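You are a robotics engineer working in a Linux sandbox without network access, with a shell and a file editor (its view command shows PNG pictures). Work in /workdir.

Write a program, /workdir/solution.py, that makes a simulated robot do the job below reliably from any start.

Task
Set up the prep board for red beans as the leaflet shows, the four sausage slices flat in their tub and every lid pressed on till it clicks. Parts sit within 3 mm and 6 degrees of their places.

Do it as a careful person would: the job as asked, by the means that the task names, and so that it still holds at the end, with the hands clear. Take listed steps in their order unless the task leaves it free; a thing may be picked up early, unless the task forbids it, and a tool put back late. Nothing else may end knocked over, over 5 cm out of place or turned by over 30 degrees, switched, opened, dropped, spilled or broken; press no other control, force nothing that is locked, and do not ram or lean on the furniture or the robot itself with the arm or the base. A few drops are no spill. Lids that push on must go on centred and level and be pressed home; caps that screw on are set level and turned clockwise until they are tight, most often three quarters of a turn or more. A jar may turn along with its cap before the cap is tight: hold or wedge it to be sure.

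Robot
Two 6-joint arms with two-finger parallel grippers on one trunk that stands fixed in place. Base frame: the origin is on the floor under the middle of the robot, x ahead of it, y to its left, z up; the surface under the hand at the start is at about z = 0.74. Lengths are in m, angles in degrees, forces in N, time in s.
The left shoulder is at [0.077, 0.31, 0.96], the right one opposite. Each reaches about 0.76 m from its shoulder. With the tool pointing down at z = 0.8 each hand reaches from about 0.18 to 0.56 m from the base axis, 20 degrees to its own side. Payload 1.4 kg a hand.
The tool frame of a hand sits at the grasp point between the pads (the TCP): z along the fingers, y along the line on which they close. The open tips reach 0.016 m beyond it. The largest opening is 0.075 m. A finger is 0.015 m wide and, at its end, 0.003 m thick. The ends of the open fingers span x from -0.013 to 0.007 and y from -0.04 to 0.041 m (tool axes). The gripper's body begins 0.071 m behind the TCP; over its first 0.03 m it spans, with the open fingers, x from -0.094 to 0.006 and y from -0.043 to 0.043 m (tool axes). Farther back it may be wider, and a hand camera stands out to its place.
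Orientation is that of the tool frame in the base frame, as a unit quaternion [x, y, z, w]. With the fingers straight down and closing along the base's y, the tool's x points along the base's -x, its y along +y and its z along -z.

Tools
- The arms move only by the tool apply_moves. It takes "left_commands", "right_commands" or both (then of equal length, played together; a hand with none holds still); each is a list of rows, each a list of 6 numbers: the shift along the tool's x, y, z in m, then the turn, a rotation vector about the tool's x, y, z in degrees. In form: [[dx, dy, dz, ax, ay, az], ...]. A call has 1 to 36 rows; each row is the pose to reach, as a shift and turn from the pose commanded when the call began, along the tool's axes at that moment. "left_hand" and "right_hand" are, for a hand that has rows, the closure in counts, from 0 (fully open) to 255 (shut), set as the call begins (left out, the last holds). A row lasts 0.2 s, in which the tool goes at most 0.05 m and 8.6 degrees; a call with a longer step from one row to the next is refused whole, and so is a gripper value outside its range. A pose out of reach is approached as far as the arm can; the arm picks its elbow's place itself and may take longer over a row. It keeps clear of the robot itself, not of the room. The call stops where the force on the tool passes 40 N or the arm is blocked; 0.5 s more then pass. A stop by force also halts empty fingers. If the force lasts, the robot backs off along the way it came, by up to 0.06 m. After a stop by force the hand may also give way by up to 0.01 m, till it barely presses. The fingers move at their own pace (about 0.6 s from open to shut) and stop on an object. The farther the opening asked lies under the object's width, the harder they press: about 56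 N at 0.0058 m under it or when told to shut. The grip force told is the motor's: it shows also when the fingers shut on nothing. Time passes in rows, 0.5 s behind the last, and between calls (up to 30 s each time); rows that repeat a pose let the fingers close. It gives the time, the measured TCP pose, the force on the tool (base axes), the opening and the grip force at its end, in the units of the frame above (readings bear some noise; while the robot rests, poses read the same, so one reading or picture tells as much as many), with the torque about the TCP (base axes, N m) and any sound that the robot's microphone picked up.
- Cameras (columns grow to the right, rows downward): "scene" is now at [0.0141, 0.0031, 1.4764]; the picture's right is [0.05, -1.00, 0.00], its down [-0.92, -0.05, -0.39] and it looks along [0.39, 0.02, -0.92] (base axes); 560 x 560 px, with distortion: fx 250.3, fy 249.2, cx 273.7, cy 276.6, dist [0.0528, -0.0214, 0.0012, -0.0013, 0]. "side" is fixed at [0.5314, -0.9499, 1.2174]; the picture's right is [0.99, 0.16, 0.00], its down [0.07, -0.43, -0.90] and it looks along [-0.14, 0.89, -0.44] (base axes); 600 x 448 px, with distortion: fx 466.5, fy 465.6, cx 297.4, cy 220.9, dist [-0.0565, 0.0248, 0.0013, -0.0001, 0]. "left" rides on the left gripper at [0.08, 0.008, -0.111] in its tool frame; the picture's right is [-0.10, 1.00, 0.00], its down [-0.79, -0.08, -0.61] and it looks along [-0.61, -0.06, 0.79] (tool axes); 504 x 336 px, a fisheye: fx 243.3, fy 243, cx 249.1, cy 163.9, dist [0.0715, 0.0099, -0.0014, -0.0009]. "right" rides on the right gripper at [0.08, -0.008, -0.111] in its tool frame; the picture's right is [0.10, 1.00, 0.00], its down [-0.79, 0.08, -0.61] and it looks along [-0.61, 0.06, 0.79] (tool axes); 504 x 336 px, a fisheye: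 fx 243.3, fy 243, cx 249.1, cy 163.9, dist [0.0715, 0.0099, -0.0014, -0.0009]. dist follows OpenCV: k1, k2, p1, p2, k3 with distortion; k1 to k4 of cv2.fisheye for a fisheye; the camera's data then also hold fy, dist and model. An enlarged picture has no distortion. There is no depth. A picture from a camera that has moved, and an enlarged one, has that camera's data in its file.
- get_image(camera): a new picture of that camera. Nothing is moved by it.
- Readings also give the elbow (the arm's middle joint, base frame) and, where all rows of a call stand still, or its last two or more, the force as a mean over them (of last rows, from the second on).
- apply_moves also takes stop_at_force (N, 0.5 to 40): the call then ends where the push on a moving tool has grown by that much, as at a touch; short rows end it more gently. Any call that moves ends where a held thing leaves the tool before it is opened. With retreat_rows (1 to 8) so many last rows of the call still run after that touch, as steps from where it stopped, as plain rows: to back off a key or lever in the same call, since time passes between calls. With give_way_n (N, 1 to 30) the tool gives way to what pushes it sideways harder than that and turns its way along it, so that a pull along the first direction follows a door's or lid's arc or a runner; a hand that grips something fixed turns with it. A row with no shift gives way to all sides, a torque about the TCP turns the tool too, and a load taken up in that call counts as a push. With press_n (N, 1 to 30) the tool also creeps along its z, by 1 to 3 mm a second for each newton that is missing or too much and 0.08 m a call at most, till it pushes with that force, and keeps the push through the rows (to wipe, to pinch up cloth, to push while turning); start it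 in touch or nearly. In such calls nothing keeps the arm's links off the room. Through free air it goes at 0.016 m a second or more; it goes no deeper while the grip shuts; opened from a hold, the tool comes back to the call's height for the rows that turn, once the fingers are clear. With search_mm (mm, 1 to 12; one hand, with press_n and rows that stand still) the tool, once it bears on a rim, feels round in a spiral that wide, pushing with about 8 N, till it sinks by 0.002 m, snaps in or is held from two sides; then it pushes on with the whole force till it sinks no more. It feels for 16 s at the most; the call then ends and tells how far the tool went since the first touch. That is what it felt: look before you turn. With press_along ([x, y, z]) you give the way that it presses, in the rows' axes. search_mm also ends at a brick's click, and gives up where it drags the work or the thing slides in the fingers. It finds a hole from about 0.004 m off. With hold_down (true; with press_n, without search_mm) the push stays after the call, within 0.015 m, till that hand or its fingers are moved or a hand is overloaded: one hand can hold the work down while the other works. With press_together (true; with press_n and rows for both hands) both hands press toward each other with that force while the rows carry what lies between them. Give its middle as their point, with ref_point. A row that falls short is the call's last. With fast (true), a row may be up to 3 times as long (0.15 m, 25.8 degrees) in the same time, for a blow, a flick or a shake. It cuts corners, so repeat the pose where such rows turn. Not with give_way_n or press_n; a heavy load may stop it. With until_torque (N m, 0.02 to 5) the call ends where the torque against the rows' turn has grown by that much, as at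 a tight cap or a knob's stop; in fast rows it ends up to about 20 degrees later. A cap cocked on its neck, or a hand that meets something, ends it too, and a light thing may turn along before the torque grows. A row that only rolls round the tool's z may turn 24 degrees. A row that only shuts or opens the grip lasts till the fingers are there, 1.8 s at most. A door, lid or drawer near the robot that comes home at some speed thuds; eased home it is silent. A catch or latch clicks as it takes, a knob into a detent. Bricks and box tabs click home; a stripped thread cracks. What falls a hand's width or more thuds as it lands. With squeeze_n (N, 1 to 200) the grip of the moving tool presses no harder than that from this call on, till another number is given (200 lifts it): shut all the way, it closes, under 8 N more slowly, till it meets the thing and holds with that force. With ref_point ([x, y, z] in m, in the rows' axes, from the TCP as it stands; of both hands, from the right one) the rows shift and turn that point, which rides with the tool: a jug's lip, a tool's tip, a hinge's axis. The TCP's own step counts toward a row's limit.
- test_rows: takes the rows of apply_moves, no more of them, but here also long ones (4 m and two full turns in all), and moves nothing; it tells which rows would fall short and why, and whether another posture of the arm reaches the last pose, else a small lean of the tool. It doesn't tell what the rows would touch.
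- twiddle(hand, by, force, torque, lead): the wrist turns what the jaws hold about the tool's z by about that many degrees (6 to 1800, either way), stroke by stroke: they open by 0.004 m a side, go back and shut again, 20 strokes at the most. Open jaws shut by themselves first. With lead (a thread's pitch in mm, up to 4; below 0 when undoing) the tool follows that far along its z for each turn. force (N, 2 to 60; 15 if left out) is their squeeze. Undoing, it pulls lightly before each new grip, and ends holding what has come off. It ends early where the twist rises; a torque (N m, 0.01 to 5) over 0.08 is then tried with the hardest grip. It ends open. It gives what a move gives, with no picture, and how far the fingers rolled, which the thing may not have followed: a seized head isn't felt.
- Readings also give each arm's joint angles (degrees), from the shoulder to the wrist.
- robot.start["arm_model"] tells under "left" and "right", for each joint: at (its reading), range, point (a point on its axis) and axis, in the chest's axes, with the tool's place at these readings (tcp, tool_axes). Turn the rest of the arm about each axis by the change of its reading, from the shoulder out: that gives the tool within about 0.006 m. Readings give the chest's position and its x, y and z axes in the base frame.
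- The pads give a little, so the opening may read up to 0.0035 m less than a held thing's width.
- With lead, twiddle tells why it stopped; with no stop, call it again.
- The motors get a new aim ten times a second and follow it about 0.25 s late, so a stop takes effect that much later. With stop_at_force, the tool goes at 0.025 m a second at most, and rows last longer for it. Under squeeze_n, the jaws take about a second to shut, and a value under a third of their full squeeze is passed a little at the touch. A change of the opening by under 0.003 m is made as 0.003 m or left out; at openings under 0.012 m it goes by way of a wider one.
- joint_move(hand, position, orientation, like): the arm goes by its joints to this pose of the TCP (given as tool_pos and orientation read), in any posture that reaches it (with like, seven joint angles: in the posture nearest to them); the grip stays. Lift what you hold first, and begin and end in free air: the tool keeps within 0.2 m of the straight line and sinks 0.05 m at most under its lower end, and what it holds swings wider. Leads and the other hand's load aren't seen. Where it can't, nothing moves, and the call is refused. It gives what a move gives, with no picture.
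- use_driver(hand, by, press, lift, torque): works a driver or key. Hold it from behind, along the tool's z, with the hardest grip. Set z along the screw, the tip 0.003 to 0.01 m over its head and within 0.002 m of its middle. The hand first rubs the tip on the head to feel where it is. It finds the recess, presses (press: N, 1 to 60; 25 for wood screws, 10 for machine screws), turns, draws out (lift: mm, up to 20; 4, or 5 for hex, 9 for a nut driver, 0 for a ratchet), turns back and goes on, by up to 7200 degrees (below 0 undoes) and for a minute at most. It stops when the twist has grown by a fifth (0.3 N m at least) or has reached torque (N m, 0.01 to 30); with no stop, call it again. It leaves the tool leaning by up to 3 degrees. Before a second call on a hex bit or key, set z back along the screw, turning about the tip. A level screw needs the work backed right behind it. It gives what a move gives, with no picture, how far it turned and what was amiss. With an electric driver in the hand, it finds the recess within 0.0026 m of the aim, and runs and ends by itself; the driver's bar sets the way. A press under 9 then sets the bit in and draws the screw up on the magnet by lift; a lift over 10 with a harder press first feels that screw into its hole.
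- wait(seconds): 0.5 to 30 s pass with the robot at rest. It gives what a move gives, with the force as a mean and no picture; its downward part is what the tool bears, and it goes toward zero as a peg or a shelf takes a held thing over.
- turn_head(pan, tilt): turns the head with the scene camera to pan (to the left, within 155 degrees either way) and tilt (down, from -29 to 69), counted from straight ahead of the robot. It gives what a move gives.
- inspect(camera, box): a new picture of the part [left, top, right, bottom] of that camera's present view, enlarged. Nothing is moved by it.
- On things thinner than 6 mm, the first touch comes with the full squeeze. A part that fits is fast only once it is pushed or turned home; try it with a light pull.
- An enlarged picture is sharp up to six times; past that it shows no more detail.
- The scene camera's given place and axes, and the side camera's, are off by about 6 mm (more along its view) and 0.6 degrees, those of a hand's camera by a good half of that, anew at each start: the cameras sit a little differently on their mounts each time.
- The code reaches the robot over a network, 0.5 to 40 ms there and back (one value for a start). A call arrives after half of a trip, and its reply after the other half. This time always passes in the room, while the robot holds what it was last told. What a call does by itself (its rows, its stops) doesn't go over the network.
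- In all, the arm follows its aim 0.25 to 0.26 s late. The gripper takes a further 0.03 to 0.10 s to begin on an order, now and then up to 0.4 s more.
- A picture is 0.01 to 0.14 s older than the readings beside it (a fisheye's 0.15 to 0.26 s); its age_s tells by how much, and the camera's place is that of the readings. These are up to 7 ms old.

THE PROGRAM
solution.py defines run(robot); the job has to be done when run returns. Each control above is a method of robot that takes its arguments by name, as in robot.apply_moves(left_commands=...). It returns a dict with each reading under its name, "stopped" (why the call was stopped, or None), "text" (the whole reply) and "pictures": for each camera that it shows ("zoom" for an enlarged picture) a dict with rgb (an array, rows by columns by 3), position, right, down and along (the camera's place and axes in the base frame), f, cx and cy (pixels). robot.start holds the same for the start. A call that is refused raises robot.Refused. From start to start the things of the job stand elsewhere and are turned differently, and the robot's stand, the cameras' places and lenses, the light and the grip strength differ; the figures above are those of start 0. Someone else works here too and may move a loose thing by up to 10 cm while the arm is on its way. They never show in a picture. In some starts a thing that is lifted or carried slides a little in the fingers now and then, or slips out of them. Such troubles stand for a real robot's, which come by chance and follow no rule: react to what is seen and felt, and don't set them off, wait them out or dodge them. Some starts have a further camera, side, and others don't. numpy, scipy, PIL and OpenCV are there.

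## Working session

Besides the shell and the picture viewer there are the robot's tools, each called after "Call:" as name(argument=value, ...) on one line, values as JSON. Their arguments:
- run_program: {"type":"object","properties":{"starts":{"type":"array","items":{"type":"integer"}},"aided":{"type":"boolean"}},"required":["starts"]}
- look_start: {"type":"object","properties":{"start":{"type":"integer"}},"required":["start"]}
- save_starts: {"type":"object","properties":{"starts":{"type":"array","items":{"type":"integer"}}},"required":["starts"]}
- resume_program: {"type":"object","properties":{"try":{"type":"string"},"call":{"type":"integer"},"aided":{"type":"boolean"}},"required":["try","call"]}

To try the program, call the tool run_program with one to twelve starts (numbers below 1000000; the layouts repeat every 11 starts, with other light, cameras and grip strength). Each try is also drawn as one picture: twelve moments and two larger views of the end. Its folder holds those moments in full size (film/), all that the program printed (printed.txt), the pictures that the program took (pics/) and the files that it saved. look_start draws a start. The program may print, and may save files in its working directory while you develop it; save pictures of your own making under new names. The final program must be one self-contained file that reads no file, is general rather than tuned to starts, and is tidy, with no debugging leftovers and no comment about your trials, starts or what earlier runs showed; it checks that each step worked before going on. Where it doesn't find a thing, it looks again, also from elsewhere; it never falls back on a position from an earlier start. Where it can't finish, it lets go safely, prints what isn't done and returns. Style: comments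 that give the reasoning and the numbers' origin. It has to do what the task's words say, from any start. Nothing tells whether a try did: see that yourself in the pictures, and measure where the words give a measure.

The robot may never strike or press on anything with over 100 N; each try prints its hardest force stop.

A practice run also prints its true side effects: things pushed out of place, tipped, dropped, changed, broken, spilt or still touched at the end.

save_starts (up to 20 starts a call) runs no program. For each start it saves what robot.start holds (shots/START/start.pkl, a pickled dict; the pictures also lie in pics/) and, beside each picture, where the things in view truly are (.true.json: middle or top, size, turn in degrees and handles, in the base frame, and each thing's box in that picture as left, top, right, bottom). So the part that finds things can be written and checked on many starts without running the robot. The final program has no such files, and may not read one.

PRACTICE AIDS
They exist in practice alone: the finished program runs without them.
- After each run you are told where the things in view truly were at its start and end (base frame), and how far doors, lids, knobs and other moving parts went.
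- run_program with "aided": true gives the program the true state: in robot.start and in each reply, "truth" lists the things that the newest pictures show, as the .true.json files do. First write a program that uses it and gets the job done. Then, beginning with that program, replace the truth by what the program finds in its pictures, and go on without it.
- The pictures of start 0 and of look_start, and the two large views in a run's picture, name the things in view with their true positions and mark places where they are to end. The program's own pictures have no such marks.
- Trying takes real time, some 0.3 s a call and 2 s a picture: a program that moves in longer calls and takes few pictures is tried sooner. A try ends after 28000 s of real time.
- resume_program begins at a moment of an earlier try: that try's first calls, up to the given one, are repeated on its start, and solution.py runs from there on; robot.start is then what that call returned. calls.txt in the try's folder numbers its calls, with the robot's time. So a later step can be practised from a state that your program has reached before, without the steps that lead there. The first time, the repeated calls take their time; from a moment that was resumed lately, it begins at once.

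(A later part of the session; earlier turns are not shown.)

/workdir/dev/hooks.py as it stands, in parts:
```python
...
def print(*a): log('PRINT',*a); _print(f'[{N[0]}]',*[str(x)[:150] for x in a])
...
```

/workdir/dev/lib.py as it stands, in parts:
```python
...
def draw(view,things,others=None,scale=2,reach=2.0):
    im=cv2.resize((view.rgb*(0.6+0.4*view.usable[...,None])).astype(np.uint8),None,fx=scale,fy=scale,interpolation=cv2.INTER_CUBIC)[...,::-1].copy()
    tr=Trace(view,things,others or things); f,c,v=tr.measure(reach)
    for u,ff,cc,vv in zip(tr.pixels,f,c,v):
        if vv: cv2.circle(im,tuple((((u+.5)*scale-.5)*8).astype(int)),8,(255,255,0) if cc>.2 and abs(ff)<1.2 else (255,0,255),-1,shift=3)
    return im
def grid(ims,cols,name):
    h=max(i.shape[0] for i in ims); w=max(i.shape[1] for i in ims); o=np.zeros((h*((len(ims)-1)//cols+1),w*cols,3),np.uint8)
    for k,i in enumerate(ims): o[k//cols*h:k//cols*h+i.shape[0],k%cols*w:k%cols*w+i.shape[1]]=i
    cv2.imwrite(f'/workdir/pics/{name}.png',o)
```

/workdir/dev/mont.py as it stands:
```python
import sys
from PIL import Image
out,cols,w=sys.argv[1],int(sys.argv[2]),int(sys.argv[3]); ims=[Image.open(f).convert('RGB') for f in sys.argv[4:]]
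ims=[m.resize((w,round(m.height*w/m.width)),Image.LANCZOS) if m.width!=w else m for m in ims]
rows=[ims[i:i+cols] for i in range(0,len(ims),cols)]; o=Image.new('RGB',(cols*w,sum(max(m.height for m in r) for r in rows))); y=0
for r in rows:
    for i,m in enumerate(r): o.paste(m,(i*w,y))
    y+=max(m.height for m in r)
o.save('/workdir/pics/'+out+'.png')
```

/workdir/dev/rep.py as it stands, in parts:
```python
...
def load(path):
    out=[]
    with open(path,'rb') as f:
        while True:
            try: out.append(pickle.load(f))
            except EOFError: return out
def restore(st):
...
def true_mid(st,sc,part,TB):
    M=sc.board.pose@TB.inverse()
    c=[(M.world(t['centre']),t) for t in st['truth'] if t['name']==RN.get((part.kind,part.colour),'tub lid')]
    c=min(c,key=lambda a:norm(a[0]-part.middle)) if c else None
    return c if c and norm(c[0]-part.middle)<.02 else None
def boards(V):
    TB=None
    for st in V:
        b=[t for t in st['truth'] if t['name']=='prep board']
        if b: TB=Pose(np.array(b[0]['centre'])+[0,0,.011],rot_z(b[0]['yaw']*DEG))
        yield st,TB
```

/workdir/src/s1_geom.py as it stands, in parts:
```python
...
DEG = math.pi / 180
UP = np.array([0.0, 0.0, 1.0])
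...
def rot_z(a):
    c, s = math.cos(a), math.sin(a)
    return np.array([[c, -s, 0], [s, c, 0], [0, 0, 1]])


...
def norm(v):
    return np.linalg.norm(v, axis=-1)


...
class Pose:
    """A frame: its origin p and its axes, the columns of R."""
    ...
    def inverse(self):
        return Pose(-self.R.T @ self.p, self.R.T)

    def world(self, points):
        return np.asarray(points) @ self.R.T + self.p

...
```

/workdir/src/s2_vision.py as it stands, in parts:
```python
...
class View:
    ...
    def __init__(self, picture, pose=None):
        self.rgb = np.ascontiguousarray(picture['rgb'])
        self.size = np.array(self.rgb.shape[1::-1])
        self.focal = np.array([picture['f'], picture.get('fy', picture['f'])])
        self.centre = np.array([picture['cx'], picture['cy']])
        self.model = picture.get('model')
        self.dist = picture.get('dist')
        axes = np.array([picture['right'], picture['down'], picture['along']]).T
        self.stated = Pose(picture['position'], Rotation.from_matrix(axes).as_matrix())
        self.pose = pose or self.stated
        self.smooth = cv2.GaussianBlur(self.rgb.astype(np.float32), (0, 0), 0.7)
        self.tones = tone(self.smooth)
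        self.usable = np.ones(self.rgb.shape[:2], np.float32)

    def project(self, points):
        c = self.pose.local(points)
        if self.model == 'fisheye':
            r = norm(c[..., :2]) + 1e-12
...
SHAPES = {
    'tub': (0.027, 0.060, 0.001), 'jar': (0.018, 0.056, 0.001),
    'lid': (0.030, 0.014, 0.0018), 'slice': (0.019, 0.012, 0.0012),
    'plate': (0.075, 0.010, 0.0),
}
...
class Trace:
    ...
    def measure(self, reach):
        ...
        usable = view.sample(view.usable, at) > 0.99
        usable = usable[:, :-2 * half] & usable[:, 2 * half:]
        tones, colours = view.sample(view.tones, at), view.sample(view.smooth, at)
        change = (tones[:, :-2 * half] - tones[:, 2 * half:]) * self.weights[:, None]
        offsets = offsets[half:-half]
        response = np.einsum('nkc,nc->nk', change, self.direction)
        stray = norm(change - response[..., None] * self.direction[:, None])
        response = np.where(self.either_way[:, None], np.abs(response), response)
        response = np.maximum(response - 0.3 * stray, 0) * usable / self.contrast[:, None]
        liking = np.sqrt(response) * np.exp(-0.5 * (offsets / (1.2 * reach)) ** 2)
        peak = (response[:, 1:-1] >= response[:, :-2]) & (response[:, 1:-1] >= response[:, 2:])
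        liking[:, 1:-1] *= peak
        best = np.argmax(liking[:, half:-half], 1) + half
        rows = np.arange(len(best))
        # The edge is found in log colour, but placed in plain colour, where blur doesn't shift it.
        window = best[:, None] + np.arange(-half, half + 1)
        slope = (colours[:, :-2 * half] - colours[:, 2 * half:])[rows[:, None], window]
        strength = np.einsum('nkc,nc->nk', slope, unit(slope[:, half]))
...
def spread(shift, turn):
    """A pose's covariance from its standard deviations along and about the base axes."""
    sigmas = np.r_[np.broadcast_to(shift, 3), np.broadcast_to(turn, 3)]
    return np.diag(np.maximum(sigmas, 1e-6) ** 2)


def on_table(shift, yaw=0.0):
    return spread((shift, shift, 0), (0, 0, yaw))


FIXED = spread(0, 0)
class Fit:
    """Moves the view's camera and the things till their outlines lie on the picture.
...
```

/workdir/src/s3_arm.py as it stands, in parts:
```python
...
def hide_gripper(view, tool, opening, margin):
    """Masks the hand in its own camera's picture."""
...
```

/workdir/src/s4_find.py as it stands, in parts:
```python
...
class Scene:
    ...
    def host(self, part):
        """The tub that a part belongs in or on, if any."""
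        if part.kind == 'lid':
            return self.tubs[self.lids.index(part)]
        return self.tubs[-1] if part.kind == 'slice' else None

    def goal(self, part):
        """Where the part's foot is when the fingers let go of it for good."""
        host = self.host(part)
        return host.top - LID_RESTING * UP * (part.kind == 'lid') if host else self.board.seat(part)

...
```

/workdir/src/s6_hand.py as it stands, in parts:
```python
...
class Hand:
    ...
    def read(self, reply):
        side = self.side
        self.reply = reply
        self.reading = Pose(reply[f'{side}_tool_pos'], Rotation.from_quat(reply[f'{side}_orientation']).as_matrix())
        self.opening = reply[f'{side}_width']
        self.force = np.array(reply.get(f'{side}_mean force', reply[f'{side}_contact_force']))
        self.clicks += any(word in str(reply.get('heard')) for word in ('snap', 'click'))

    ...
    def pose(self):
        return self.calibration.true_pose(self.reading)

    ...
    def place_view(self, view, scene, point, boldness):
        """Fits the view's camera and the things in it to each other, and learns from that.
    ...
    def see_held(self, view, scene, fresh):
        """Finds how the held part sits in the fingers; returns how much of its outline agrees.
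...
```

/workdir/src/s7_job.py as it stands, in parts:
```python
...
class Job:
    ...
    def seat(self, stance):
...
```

```bash
cd /workdir/dev; cat > a26.py <<'EOF'
from rep import *
np.set_printoptions(precision=1,sign=' ',floatmode='fixed')
E=[]
for run in sys.argv[1:]:
    first={}
    for st,TB in boards(load(f'../runs/{run}/views.pkl')):
        if st['held'] is None: first={}; continue
        sc,h,v=restore(st); p=h.held
        first.setdefault('ih',h.in_hand)
        if p.kind not in('lid','slice') or norm(st['point']-sc.host(p).top)>.04 or st['lens']['model']: continue
        tub=sc.host(p)
        sc.board.doubt=on_table(0.0005,0.1*DEG)
        for t in sc.tubs:
            if t.pose is not None and norm(t.pose.p-sc.board.seat(t))<.006: t.pose=Pose(sc.board.seat(t)); t.doubt=on_table(0.0005)
        for l in sc.lids:
            if l is not p and l.pose is not None and norm(l.pose.p-sc.goal(l))<.008: l.doubt=spread(.001,0)
        f=h.place_view(v,sc,st['point'],5)
        tool=v.pose@h.mount.inverse()
        m0=(tool@first['ih']).world([0,0,p.height/2]); m1=(tool@h.in_hand).world([0,0,p.height/2])
        s=h.see_held(v,sc,False)
        a,b=true_mid(st,sc,p,TB),true_mid(st,sc,tub,TB)
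        if not b or not f or not a: continue
        R=rot_z(math.atan2(-tool.R[0,1],tool.R[1,1]))
        e=[((m-tub.middle)-(a[0]-b[0]))@R*1e3 for m in (m0,m1,p.middle)]
        print(run[4:],st['n'],p.colour[:3],'tilt',round(180-tool.lean/DEG),f'sup {s:.2f} {f.support[tub]:.2f}','tub-seat',(tub.pose.p-sc.board.seat(tub))@R*1e3,'grasp',e[0],'fresh',e[1],'now',e[2])
        E.append(e)
print(np.median(E,0))
EOF
time python3 a26.py 015_start3 015_start7 018_start12 018_start20
```

```text
start3 132 mea tilt 46 sup 0.45 0.79 tub-seat [ 0.2 -0.0 -0.0] grasp [-1.7  0.2 -1.2] fresh [-1.4  0.8  0.5] now [-1.3  0.9  0.7]
start3 149 mea tilt 37 sup 0.73 0.84 tub-seat [ 0.3  0.1 -0.0] grasp [-0.2 -0.3  0.4] fresh [-0.4  0.2  0.6] now [-0.3 -0.0  0.8]
start3 171 mea tilt 38 sup 0.75 0.86 tub-seat [ 0.3  0.2 -0.0] grasp [ 0.0  0.2  0.2] fresh [-0.2  0.7 -0.1] now [-0.0  0.6  0.1]
start3 191 mea tilt 38 sup 0.63 0.79 tub-seat [ 1.2 -0.3  0.0] grasp [-0.7 -0.2 -0.6] fresh [-0.7  0.4  0.0] now [-0.6  0.3  0.2]
start3 331 whi tilt 24 sup 0.36 0.74 tub-seat [-0.5  0.4 -0.0] grasp [ 0.3 -0.8  0.4] fresh [-0.3 -1.1  0.4] now [-0.2 -1.1  0.6]
start3 453 gre tilt 55 sup 0.77 0.57 tub-seat [ 1.0  0.3  0.0] grasp [-5.7 -1.1  3.2] fresh [ 5.1 -0.9 -3.1] now [ 5.1 -0.9 -2.9]
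start3 580 yel tilt 35 sup 0.43 0.50 tub-seat [ 0.6  0.6 -0.0] grasp [-2.0 -0.1  0.0] fresh [-2.1 -1.0 -0.5] now [-2.0 -0.7 -0.3]
start7 132 mea tilt 10 sup 0.72 0.60 tub-seat [ 0.9  1.1 -0.0] grasp [ 0.1 -0.3 -1.6] fresh [ 0.4 -0.2 -1.7] now [ 0.7 -0.1 -1.6]
start7 150 mea tilt 0 sup 0.43 0.60 tub-seat [ 0.6  1.0 -0.0] grasp [-2.4  0.6 -0.7] fresh [-0.9 -0.0 -0.6] now [-0.7  0.0 -0.5]
start7 170 mea tilt 0 sup 0.45 0.56 tub-seat [ 0.4  1.0 -0.0] grasp [-0.2  0.5  0.4] fresh [-0.2  0.2 -0.7] now [-0.2  0.2 -0.7]
start7 188 mea tilt 0 sup 0.57 0.59 tub-seat [ 0.5  0.9 -0.0] grasp [-0.3 -0.2 -1.5] fresh [-0.2 -0.2 -1.5] now [ 0.0 -0.0 -1.4]
start7 211 yel tilt 38 sup 0.38 0.62 tub-seat [ 0.1  0.2 -0.0] grasp [-2.2 -0.3  1.5] fresh [-1.7 -0.4  1.0] now [-1.7 -0.5  1.1]
start7 329 gre tilt 55 sup 1.00 0.70 tub-seat [ 0.3 -0.2 -0.0] grasp [-6.8  0.3 -3.7] fresh [ 1.4  0.7 -0.2] now [ 1.3  0.7  0.0]
start7 450 whi tilt 4 sup 0.66 0.43 tub-seat [-0.2 -0.1 -0.0] grasp [ 1.3 -0.1 -1.4] fresh [ 0.0 -0.7 -2.1] now [ 0.0 -0.5 -1.9]
start12 136 mea tilt 41 sup 0.73 0.53 tub-seat [-0.0 -0.4 -0.0] grasp [ 1.6 -0.5 -1.7] fresh [ 1.7 -0.3 -1.0] now [ 1.7 -0.3 -0.8]
start12 162 mea tilt 41 sup 0.75 0.55 tub-seat [ 0.4 -0.0 -0.0] grasp [-0.0 -0.8 -1.1] fresh [ 0.3 -0.4 -0.4] now [ 0.3 -0.4 -0.2]
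start12 373 mea tilt 42 sup 0.41 0.78 tub-seat [ 0.5 -0.5 -0.0] grasp [ 0.8  0.7  0.2] fresh [ 0.8  0.1  0.5] now [ 0.8  0.1  0.6]
start12 456 whi tilt 49 sup 0.42 0.67 tub-seat [ 0.9  0.0 -0.0] grasp [-3.1 -0.2  0.3] fresh [-2.8 -0.6  0.4] now [-2.8 -0.5  0.6]
start12 562 gre tilt 28 sup 0.38 0.04 tub-seat [ 0.1  0.5 -0.0] grasp [-0.6  0.8  0.6] fresh [-0.5  0.4  0.1] now [-0.5  0.5  0.3]
start12 564 gre tilt 28 sup 0.43 0.41 tub-seat [ 0.3 -0.1 -0.0] grasp [-1.1 -0.1 -0.1] fresh [-1.0 -0.4 -0.3] now [-1.1 -0.4 -0.2]
start12 613 yel tilt 28 sup 0.45 0.56 tub-seat [ 0.8  0.3 -0.0] grasp [-2.7  0.5 -0.8] fresh [-2.9 -0.2 -0.1] now [-2.7  0.0  0.2]
start20 145 mea tilt 18 sup 0.62 0.71 tub-seat [ 0.3 -0.1 -0.0] grasp [ 0.0  0.5 -0.6] fresh [ 0.7  0.5 -0.6] now [ 0.9  0.6 -0.4]
start20 198 mea tilt 55 sup 0.85 0.82 tub-seat [ 0.2 -0.6 -0.0] grasp [-1.0  0.4  0.0] fresh [-0.9  1.2 -0.2] now [-0.9  1.3 -0.2]
start20 217 mea tilt 18 sup 0.57 0.69 tub-seat [ 0.4 -0.2 -0.0] grasp [ 0.4 -0.3 -0.7] fresh [ 0.7  0.0 -0.9] now [ 1.0 -0.0 -0.7]
start20 235 mea tilt 18 sup 0.50 0.61 tub-seat [ 0.4 -0.1 -0.0] grasp [-0.5  0.4 -0.5] fresh [ 0.2  0.3 -0.6] now [ 0.5  0.3 -0.4]
start20 258 yel tilt 33 sup 0.39 0.63 tub-seat [-0.2 -0.5 -0.0] grasp [-1.1  0.4  0.2] fresh [-0.9  0.1  0.4] now [-0.8  0.2  0.6]
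start20 288 gre tilt 23 sup 0.42 0.24 tub-seat [-0.3 -0.0 -0.0] grasp [-2.0  0.1 -1.6] fresh [-1.2 -0.0 -0.4] now [-1.1  0.2 -0.1]
start20 319 whi tilt 42 sup 0.08 0.79 tub-seat [-0.8  0.3 -0.0] grasp [-1.5 -0.5  1.2] fresh [-1.5 -0.5  1.2] now [-1.5 -0.5  1.2]
[[-0.6 -0.1 -0.3]
 [-0.3 -0.0 -0.3]
 [-0.3  0.0 -0.1]]
real	0m9.068s
user	0m16.232s
sys	0m0.413s
```

```bash
cd /workdir/dev; python3 mont.py m1 2 800 ../runs/018_start12/v0613.jpg ../runs/018_start12/v0456.jpg ../runs/018_start20/v0319.jpg ../runs/018_start20/v0361.jpg
```

```text
(no output)
```

View /workdir/pics/m1.png

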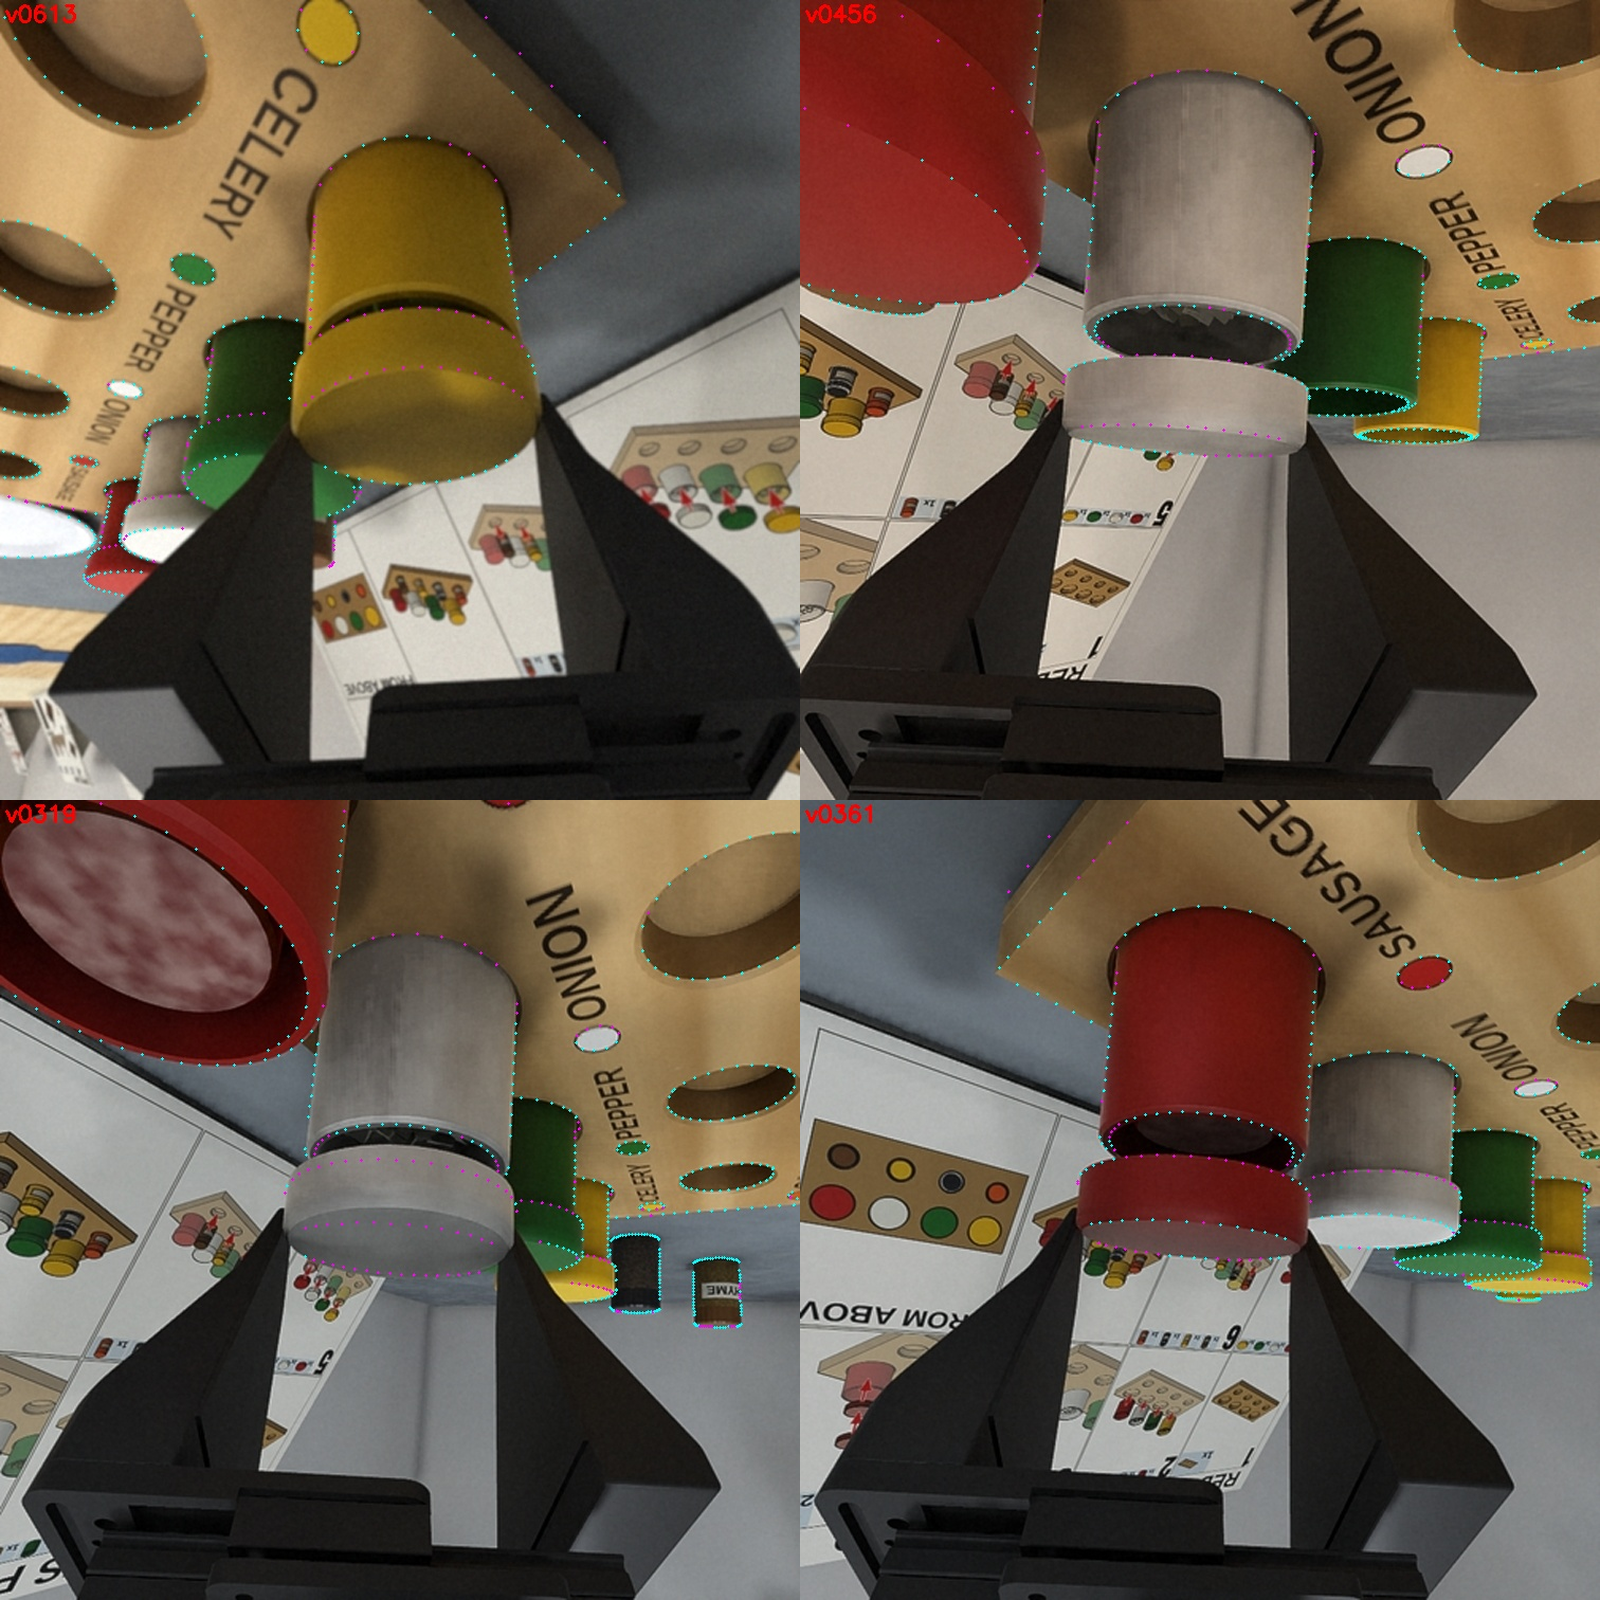

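```bash
cd /workdir; python3 - <<'EOF'
import re
p='src/s2_vision.py'; s=open(p).read()
s=s.replace("""        self.usable = np.ones(self.rgb.shape[:2], np.float32)

    def project""","""        self.usable = np.ones(self.rgb.shape[:2], np.float32)
        # What an edge counts for if its contrast is not the expected one.
        self.leniency = 0.0

    def project""")
s=s.replace("""        response = np.maximum(response - 0.3 * stray, 0) * usable / self.contrast[:, None]
""","""        response = np.maximum(response - 0.3 * stray, view.leniency * norm(change)) * usable / self.contrast[:, None]
""")
open(p,'w').write(s)
p='dev/a26.py'; s=open(p).read()
s=s.replace("for run in sys.argv[1:]:","LEN,SL,TU=map(float,sys.argv[1:4])\nfor run in sys.argv[4:]:").replace("        f=h.place_view","        v.leniency=LEN\n        f=h.place_view")
s=s.replace("        s=h.see_held(v,sc,False)\n","""        if abs(first['ih'].p-h.in_hand.p).max()<.004: h.in_hand=first['ih']
        v.usable[:]=1; hide_gripper(v,tool,h.opening,.012); axes=np.kron(np.eye(2),tool.R); p.pose=tool@h.in_hand
        ff=Fit(v,{p:axes@spread((SL,.001,SL),(.4*DEG,TU*DEG,.4*DEG))@axes.T},sc.things,FIXED,0); s=ff.support[p]
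        if p.kind=='lid': ims.append(draw(v,[p,tub],sc.things,1))
""").replace("E=[]","E=[];ims=[]").replace("E.append(e)","E.append(e) if p.kind=='lid' else 0").replace("'now',e[2])","'now',e[2],'lean',round(p.pose.lean/DEG,1),a[1]['tilt'],np.sqrt(np.diag(ff.doubt[p]))[:3]*1e3)").replace("        print(run","        if p.kind=='lid': print(run")+"grid(ims[:12],4,'m1')\n"
open(p,'w').write(s)
EOF
cd dev; python3 a26.py 0.7 0.002 2 015_start3 015_start7 018_start12 018_start20
```

```text
start3 331 whi tilt 24 sup 0.64 0.93 tub-seat [-0.2  0.3 -0.0] grasp [ 0.1 -0.7  0.5] fresh [-0.6 -1.1  0.4] now [-0.3 -0.9  0.4] lean 0.5 1 [ 0.5  0.2  0.4]
start3 453 gre tilt 55 sup 0.81 0.48 tub-seat [ 0.9  0.3  0.0] grasp [-5.9 -1.1  3.4] fresh [ 4.9 -1.0 -2.9] now [ 4.6 -0.8 -2.6] lean 0.8 5 [ 1.2  0.6  0.1]
start3 580 yel tilt 35 sup 0.89 0.61 tub-seat [ 0.7  0.7 -0.0] grasp [-2.0 -0.1  0.0] fresh [-2.1 -1.0 -0.5] now [-4.2 -0.3  1.1] lean 1.5 1 [ 0.5  0.4  0.3]
start7 211 yel tilt 38 sup 0.87 0.74 tub-seat [-0.1  0.2 -0.0] grasp [-2.1 -0.3  1.5] fresh [-1.6 -0.4  1.0] now [-3.4 -0.7  1.9] lean 1.0 1 [ 0.6  0.4  0.3]
start7 329 gre tilt 55 sup 1.00 0.74 tub-seat [ 0.2 -0.1 -0.0] grasp [-6.7  0.1 -3.6] fresh [ 1.4  0.5 -0.2] now [ 0.4  0.3  0.2] lean 0.4 1 [ 0.9  0.8  0.3]
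start7 450 whi tilt 4 sup 0.75 0.90 tub-seat [-0.0 -0.1 -0.0] grasp [ 1.0 -0.2 -1.2] fresh [-0.3 -0.7 -1.9] now [ 0.5 -0.4 -0.5] lean 4.8 6 [ 0.3  0.2  0.5]
start12 456 whi tilt 49 sup 0.76 0.80 tub-seat [ 0.7 -0.1 -0.0] grasp [-2.8 -0.0  0.3] fresh [-2.6 -0.4  0.4] now [-3.4 -0.2  0.8] lean 0.7 1 [ 0.6  0.5  0.2]
start12 562 gre tilt 28 sup 0.78 0.54 tub-seat [-0.0  0.3 -0.0] grasp [-0.4  1.1  0.5] fresh [-0.3  0.7  0.0] now [-1.0  0.8  0.8] lean 0.6 1 [ 0.5  0.4  0.4]
start12 564 gre tilt 28 sup 0.69 0.80 tub-seat [ 0.3 -0.3  0.0] grasp [-1.0  0.1 -0.1] fresh [-0.9 -0.2 -0.4] now [-2.0 -0.1  0.2] lean 0.4 1 [ 0.6  0.5  0.5]
start12 613 yel tilt 28 sup 0.80 0.60 tub-seat [ 0.6  0.4 -0.0] grasp [-2.6  0.5 -0.9] fresh [-2.8 -0.2 -0.2] now [-2.6  0.2  0.3] lean 0.6 1 [ 0.3  0.4  0.3]
start20 258 yel tilt 33 sup 0.69 0.60 tub-seat [-0.2 -0.4 -0.0] grasp [-1.1  0.4  0.2] fresh [-0.9  0.0  0.4] now [-1.1  0.3  0.7] lean 0.4 1 [ 0.3  0.6  0.3]
start20 288 gre tilt 23 sup 0.94 0.79 tub-seat [-0.4  0.5 -0.0] grasp [-1.8 -0.3 -1.8] fresh [-1.0 -0.5 -0.5] now [-2.1 -0.4  0.9] lean 1.3 1 [ 0.3  0.5  0.4]
start20 319 whi tilt 42 sup 0.70 0.82 tub-seat [-0.9  0.3 -0.0] grasp [-1.4 -0.5  1.1] fresh [-1.4 -0.5  1.1] now [-3.2 -0.4  0.6] lean 4.5 5 [ 0.5  0.6  0.3]
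[[-1.8 -0.1  0.2]
 [-0.9 -0.4 -0.2]
 [-2.0 -0.3  0.6]]
```

```bash
cd /workdir/dev; cat > a27.py <<'EOF'
from rep import *
np.set_printoptions(precision=1,sign=' ',floatmode='fixed')
ims=[]
for run,ns in (('015_start3',(580,)),('015_start7',(211,)),('018_start12',(456,613))):
    for st,TB in boards(load(f'../runs/{run}/views.pkl')):
        if st['n'] not in ns: continue
        sc,h,v=restore(st); p=h.held; tub=sc.host(p); v.leniency=.7
        sc.board.doubt=on_table(0.0005,0.1*DEG)
        for t in sc.tubs: t.pose=Pose(sc.board.seat(t)); t.doubt=on_table(0.0005)
        f=h.place_view(v,sc,st['point'],5)
        a,b=true_mid(st,sc,p,TB),true_mid(st,sc,tub,TB)
        print(a[1],b[1],[t for t in st['truth'] if t['name']=='prep board'],sep='\n')
        tool=v.pose@h.mount.inverse()
        print('cam doubt',np.sqrt(np.diag(f.doubt[v]))*[1e3,1e3,1e3,57,57,57], 'focal',v.focal, 'dist',norm(v.pose.p-p.middle))
        p.pose=Pose(tub.middle+a[0]-b[0]-UP*.007)
        v.usable[:]=1; hide_gripper(v,tool,h.opening,.012)
        im=draw(v,[p,tub],sc.things,3,3.0); c=(v.project(tub.top-UP*.01)*3).astype(int)
        ims.append(im[max(c[1]-450,0):c[1]+450,max(c[0]-400,0):c[0]+400])
grid(ims,2,'m1')
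EOF
python3 a27.py
```

```text
{'name': 'tub lid', 'centre': [0.327, 0.031, 0.821], 'size': [0.06, 0.06, 0.014], 'yaw': 151.0, 'tilt': 1, 'foot_top_z': [0.813, 0.829]}
{'name': 'celery tub', 'centre': [0.325, 0.028, 0.778], 'size': [0.054, 0.054, 0.06], 'yaw': 60.0, 'tilt': 0, 'foot_top_z': [0.748, 0.808]}
[{'name': 'prep board', 'centre': [0.449, -0.002, 0.751], 'size': [0.33, 0.164, 0.022], 'yaw': 6.0, 'tilt': 0, 'foot_top_z': [0.74, 0.762]}]
cam doubt [ 0.4  0.4  0.3  0.1  0.1  0.1] focal [ 347.6  347.6] dist 0.13738982952408155
{'name': 'tub lid', 'centre': [0.564, 0.022, 0.822], 'size': [0.06, 0.06, 0.014], 'yaw': 7.0, 'tilt': 1, 'foot_top_z': [0.815, 0.829]}
{'name': 'celery tub', 'centre': [0.562, 0.019, 0.778], 'size': [0.054, 0.054, 0.06], 'yaw': -153.0, 'tilt': 0, 'foot_top_z': [0.748, 0.808]}
[{'name': 'prep board', 'centre': [0.438, 0.044, 0.751], 'size': [0.33, 0.164, 0.022], 'yaw': -172.0, 'tilt': 0, 'foot_top_z': [0.74, 0.762]}]
cam doubt [ 0.5  0.4  0.3  0.1  0.1  0.2] focal [ 346.7  346.7] dist 0.14366848658995862
{'name': 'tub lid', 'centre': [0.611, 0.091, 0.826], 'size': [0.06, 0.06, 0.014], 'yaw': 117.0, 'tilt': 1, 'foot_top_z': [0.819, 0.834]}
{'name': 'onion tub', 'centre': [0.609, 0.089, 0.778], 'size': [0.054, 0.054, 0.06], 'yaw': -83.0, 'tilt': 0, 'foot_top_z': [0.748, 0.808]}
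[{'name': 'prep board', 'centre': [0.567, 0.129, 0.751], 'size': [0.33, 0.164, 0.022], 'yaw': -90.0, 'tilt': 0, 'foot_top_z': [0.74, 0.762]}]
cam doubt [ 0.4  0.3  0.3  0.1  0.1  0.1] focal [ 347.6  347.6] dist 0.13820812434280227
{'name': 'tub lid', 'centre': [0.611, 0.247, 0.82], 'size': [0.06, 0.06, 0.014], 'yaw': 137.0, 'tilt': 1, 'foot_top_z': [0.812, 0.828]}
{'name': 'celery tub', 'centre': [0.609, 0.25, 0.778], 'size': [0.054, 0.054, 0.06], 'yaw': 131.0, 'tilt': 0, 'foot_top_z': [0.748, 0.808]}
[{'name': 'prep board', 'centre': [0.567, 0.129, 0.751], 'size': [0.33, 0.164, 0.022], 'yaw': -90.0, 'tilt': 0, 'foot_top_z': [0.74, 0.762]}]
cam doubt [ 0.5  0.4  0.3  0.1  0.1  0.1] focal [ 347.2  347.2] dist 0.13746242486789625
```

View /workdir/pics/m1.png

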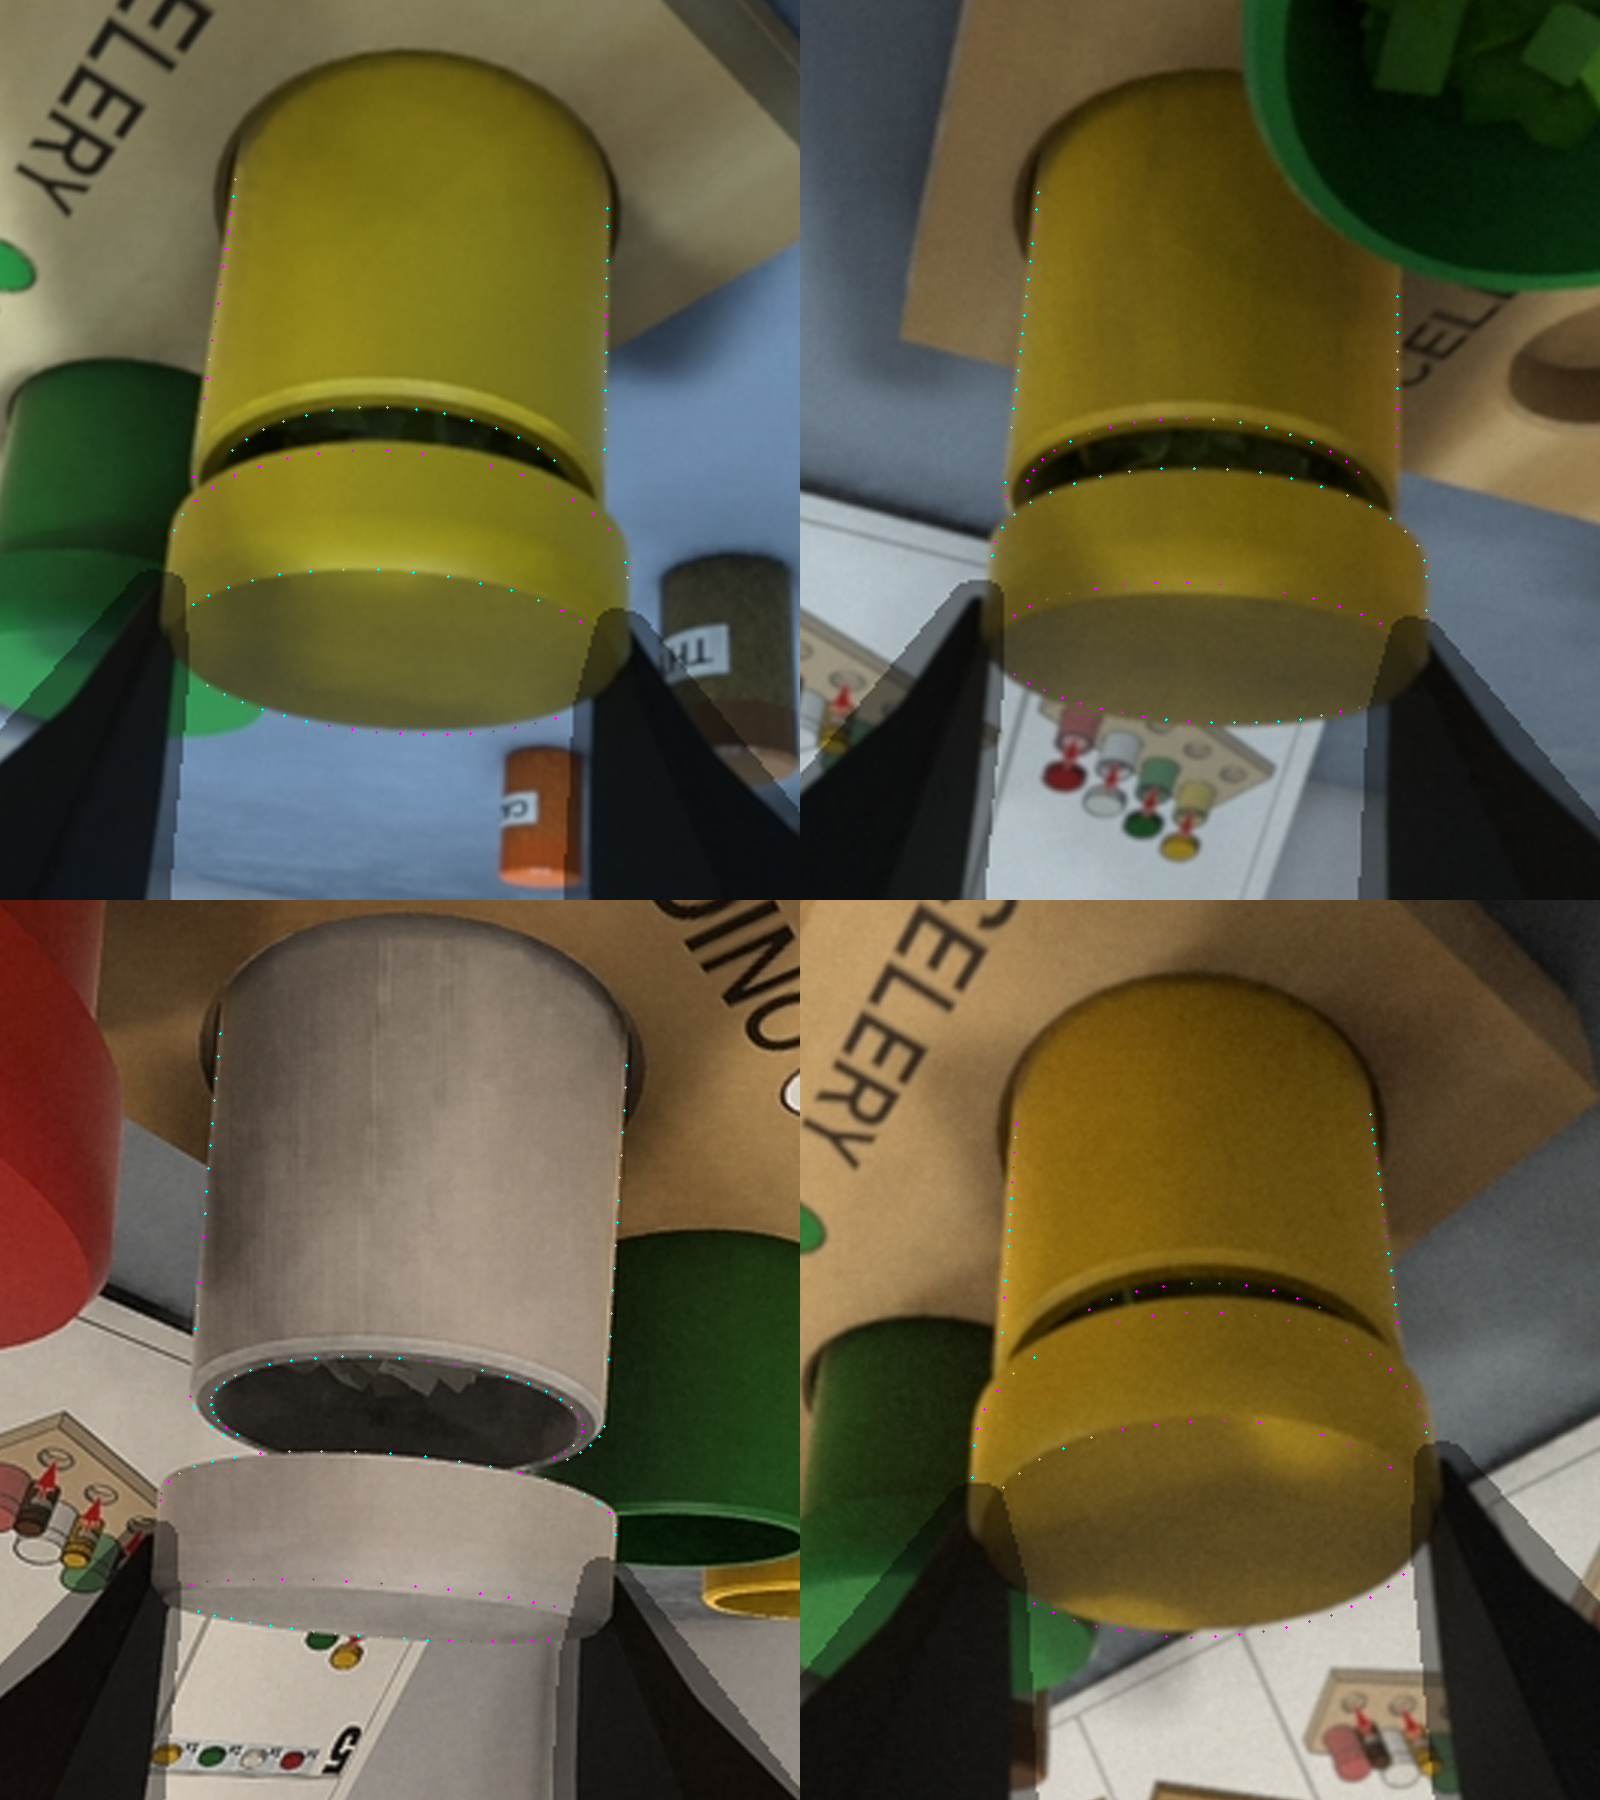

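```bash
cd /workdir/dev; cat > a28.py <<'EOF'
from rep import *
import lib
np.set_printoptions(precision=1,sign=' ',floatmode='fixed')
D=[]
for run in '015_start3 015_start7 018_start12 018_start20'.split():
    for st,TB in boards(load(f'../runs/{run}/views.pkl')):
        if st['held'] is None or st['lens']['model']: continue
        sc,h,v=restore(st); p=h.held
        if p.kind not in('lid','slice') or norm(st['point']-sc.host(p).top)>.04: continue
        D.append((st,TB))
def ev(lid,tub_,bore,LEN):
    lib.SHAPES['lid']=lid; lib.SHAPES['tub']=tub_; lib.TUB_BORE=bore
    E={'lid':[],'slice':[]}
    for st,TB in D:
        sc,h,v=restore(st); p=h.held; tub=sc.host(p)
        sc.board.doubt=on_table(0.0005,0.1*DEG)
        for t in sc.tubs:
            if t.pose is not None and norm(t.pose.p-sc.board.seat(t))<.006: t.pose=Pose(sc.board.seat(t)); t.doubt=on_table(0.0005)
        v.leniency=LEN
        f=h.place_view(v,sc,st['point'],5)
        tool=v.pose@h.mount.inverse()
        v.usable[:]=1; hide_gripper(v,tool,h.opening,.012); axes=np.kron(np.eye(2),tool.R); p.pose=tool@h.in_hand
        ff=Fit(v,{p:axes@spread((.003,.001,.003),(.4*DEG,2*DEG,.4*DEG))@axes.T},sc.things,FIXED,0)
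        a,b=true_mid(st,sc,p,TB),true_mid(st,sc,tub,TB)
        if not b or not f or not a: continue
        R=rot_z(math.atan2(-tool.R[0,1],tool.R[1,1]))
        E[p.kind].append([*(((p.middle-tub.middle)-(a[0]-b[0]))@R*1e3),ff.support[p]*10,f.support[tub]*10])
    print(lid,tub_,bore,LEN)
    for k,e in E.items():
        e=np.array(e); print('  ',k,np.median(e,0),1.48*np.median(abs(e-np.median(e,0)),0)[:3],np.sort(e[:,0]))
ev((.03,.014,.0018),(.027,.06,.001),.0243,.7)
ev((.03,.014,.0008),(.027,.06,.001),.0243,.7)
ev((.0303,.014,.0012),(.027,.06,.001),.0243,.7)
ev((.0303,.014,.0012),(.0269,.06,.001),.0243,.7)
ev((.0303,.014,.0012),(.027,.06,.001),.025,.7)
ev((.0303,.014,.0012),(.027,.06,.001),.0243,.4)
EOF
python3 a28.py
```

```text
(0.03, 0.014, 0.0018) (0.027, 0.06, 0.001) 0.0243 0.7
   lid [-2.2 -0.2  0.6  8.0  7.4] [ 1.8  0.6  0.5] [-4.2 -3.7 -3.4 -3.4 -2.9 -2.4 -2.2 -1.3 -1.0 -0.3  0.1  0.2  4.6]
   slice [ 1.1  0.4 -0.5  8.8  8.5] [ 1.0  0.5  1.2] [-3.1 -0.8 -0.7 -0.3  0.3  0.4  0.5  1.1  1.2  1.2  1.3  1.3  1.4  1.5  3.0]
(0.03, 0.014, 0.0008) (0.027, 0.06, 0.001) 0.0243 0.7
   lid [-0.6 -0.4  0.2  8.0  7.6] [ 2.2  0.4  0.4] [-2.7 -2.2 -2.2 -2.2 -2.1 -1.2 -0.6 -0.4  0.2  0.3  0.5  1.1  6.9]
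   slice [ 1.0  0.4 -0.5  8.8  8.5] [ 0.8  0.5  1.1] [-3.1 -0.8 -0.7 -0.3  0.3  0.4  0.5  1.0  1.0  1.1  1.2  1.2  1.2  1.5  3.0]
(0.0303, 0.014, 0.0012) (0.027, 0.06, 0.001) 0.0243 0.7
   lid [-0.1 -0.3 -0.2  8.0  7.5] [ 2.0  0.4  0.8] [-2.5 -2.2 -2.1 -1.7 -1.5 -1.4 -0.1  0.4  0.4  0.9  1.1  1.1  6.7]
   slice [ 1.0  0.4 -0.4  8.8  8.5] [ 0.8  0.5  1.1] [-3.1 -0.8 -0.7 -0.3  0.3  0.4  0.5  1.0  1.0  1.1  1.2  1.2  1.2  1.5  3.0]
(0.0303, 0.014, 0.0012) (0.0269, 0.06, 0.001) 0.0243 0.7
   lid [-0.0 -0.3 -0.2  8.0  7.6] [ 1.9  0.4  0.7] [-2.7 -2.0 -1.9 -1.6 -1.3 -1.3 -0.0  0.4  0.5  1.0  1.1  1.3  6.5]
   slice [ 0.9  0.4 -0.5  8.8  8.2] [ 0.6  0.6  1.1] [-2.8 -0.6 -0.3 -0.1  0.4  0.5  0.6  0.9  1.1  1.1  1.2  1.2  1.3  1.5  3.4]
(0.0303, 0.014, 0.0012) (0.027, 0.06, 0.001) 0.025 0.7
   lid [-0.3 -0.2  0.2  8.0  6.7] [ 2.0  0.4  0.5] [-2.9 -2.5 -1.9 -1.5 -1.3 -1.3 -0.3 -0.3 -0.1  1.1  1.1  1.5  6.8]
   slice [ 0.3  0.5 -0.7  8.8  6.0] [ 0.6  0.6  0.7] [-3.3 -0.8 -0.7 -0.4 -0.2 -0.1  0.2  0.3  0.4  0.4  0.5  0.6  0.6  0.9  3.1]
(0.0303, 0.014, 0.0012) (0.027, 0.06, 0.001) 0.0243 0.4
   lid [ 0.1 -0.2 -0.4  6.9  6.2] [ 1.2  0.4  0.6] [-1.4 -1.2 -0.7 -0.6 -0.5 -0.3  0.1  0.3  0.3  0.9  1.1  1.1  7.1]
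   slice [ 1.0  0.5 -0.4  8.7  7.1] [ 0.7  0.5  0.7] [-1.5 -0.6  0.0  0.2  0.5  0.9  0.9  1.0  1.0  1.0  1.3  1.4  1.6  1.6  3.0]
```

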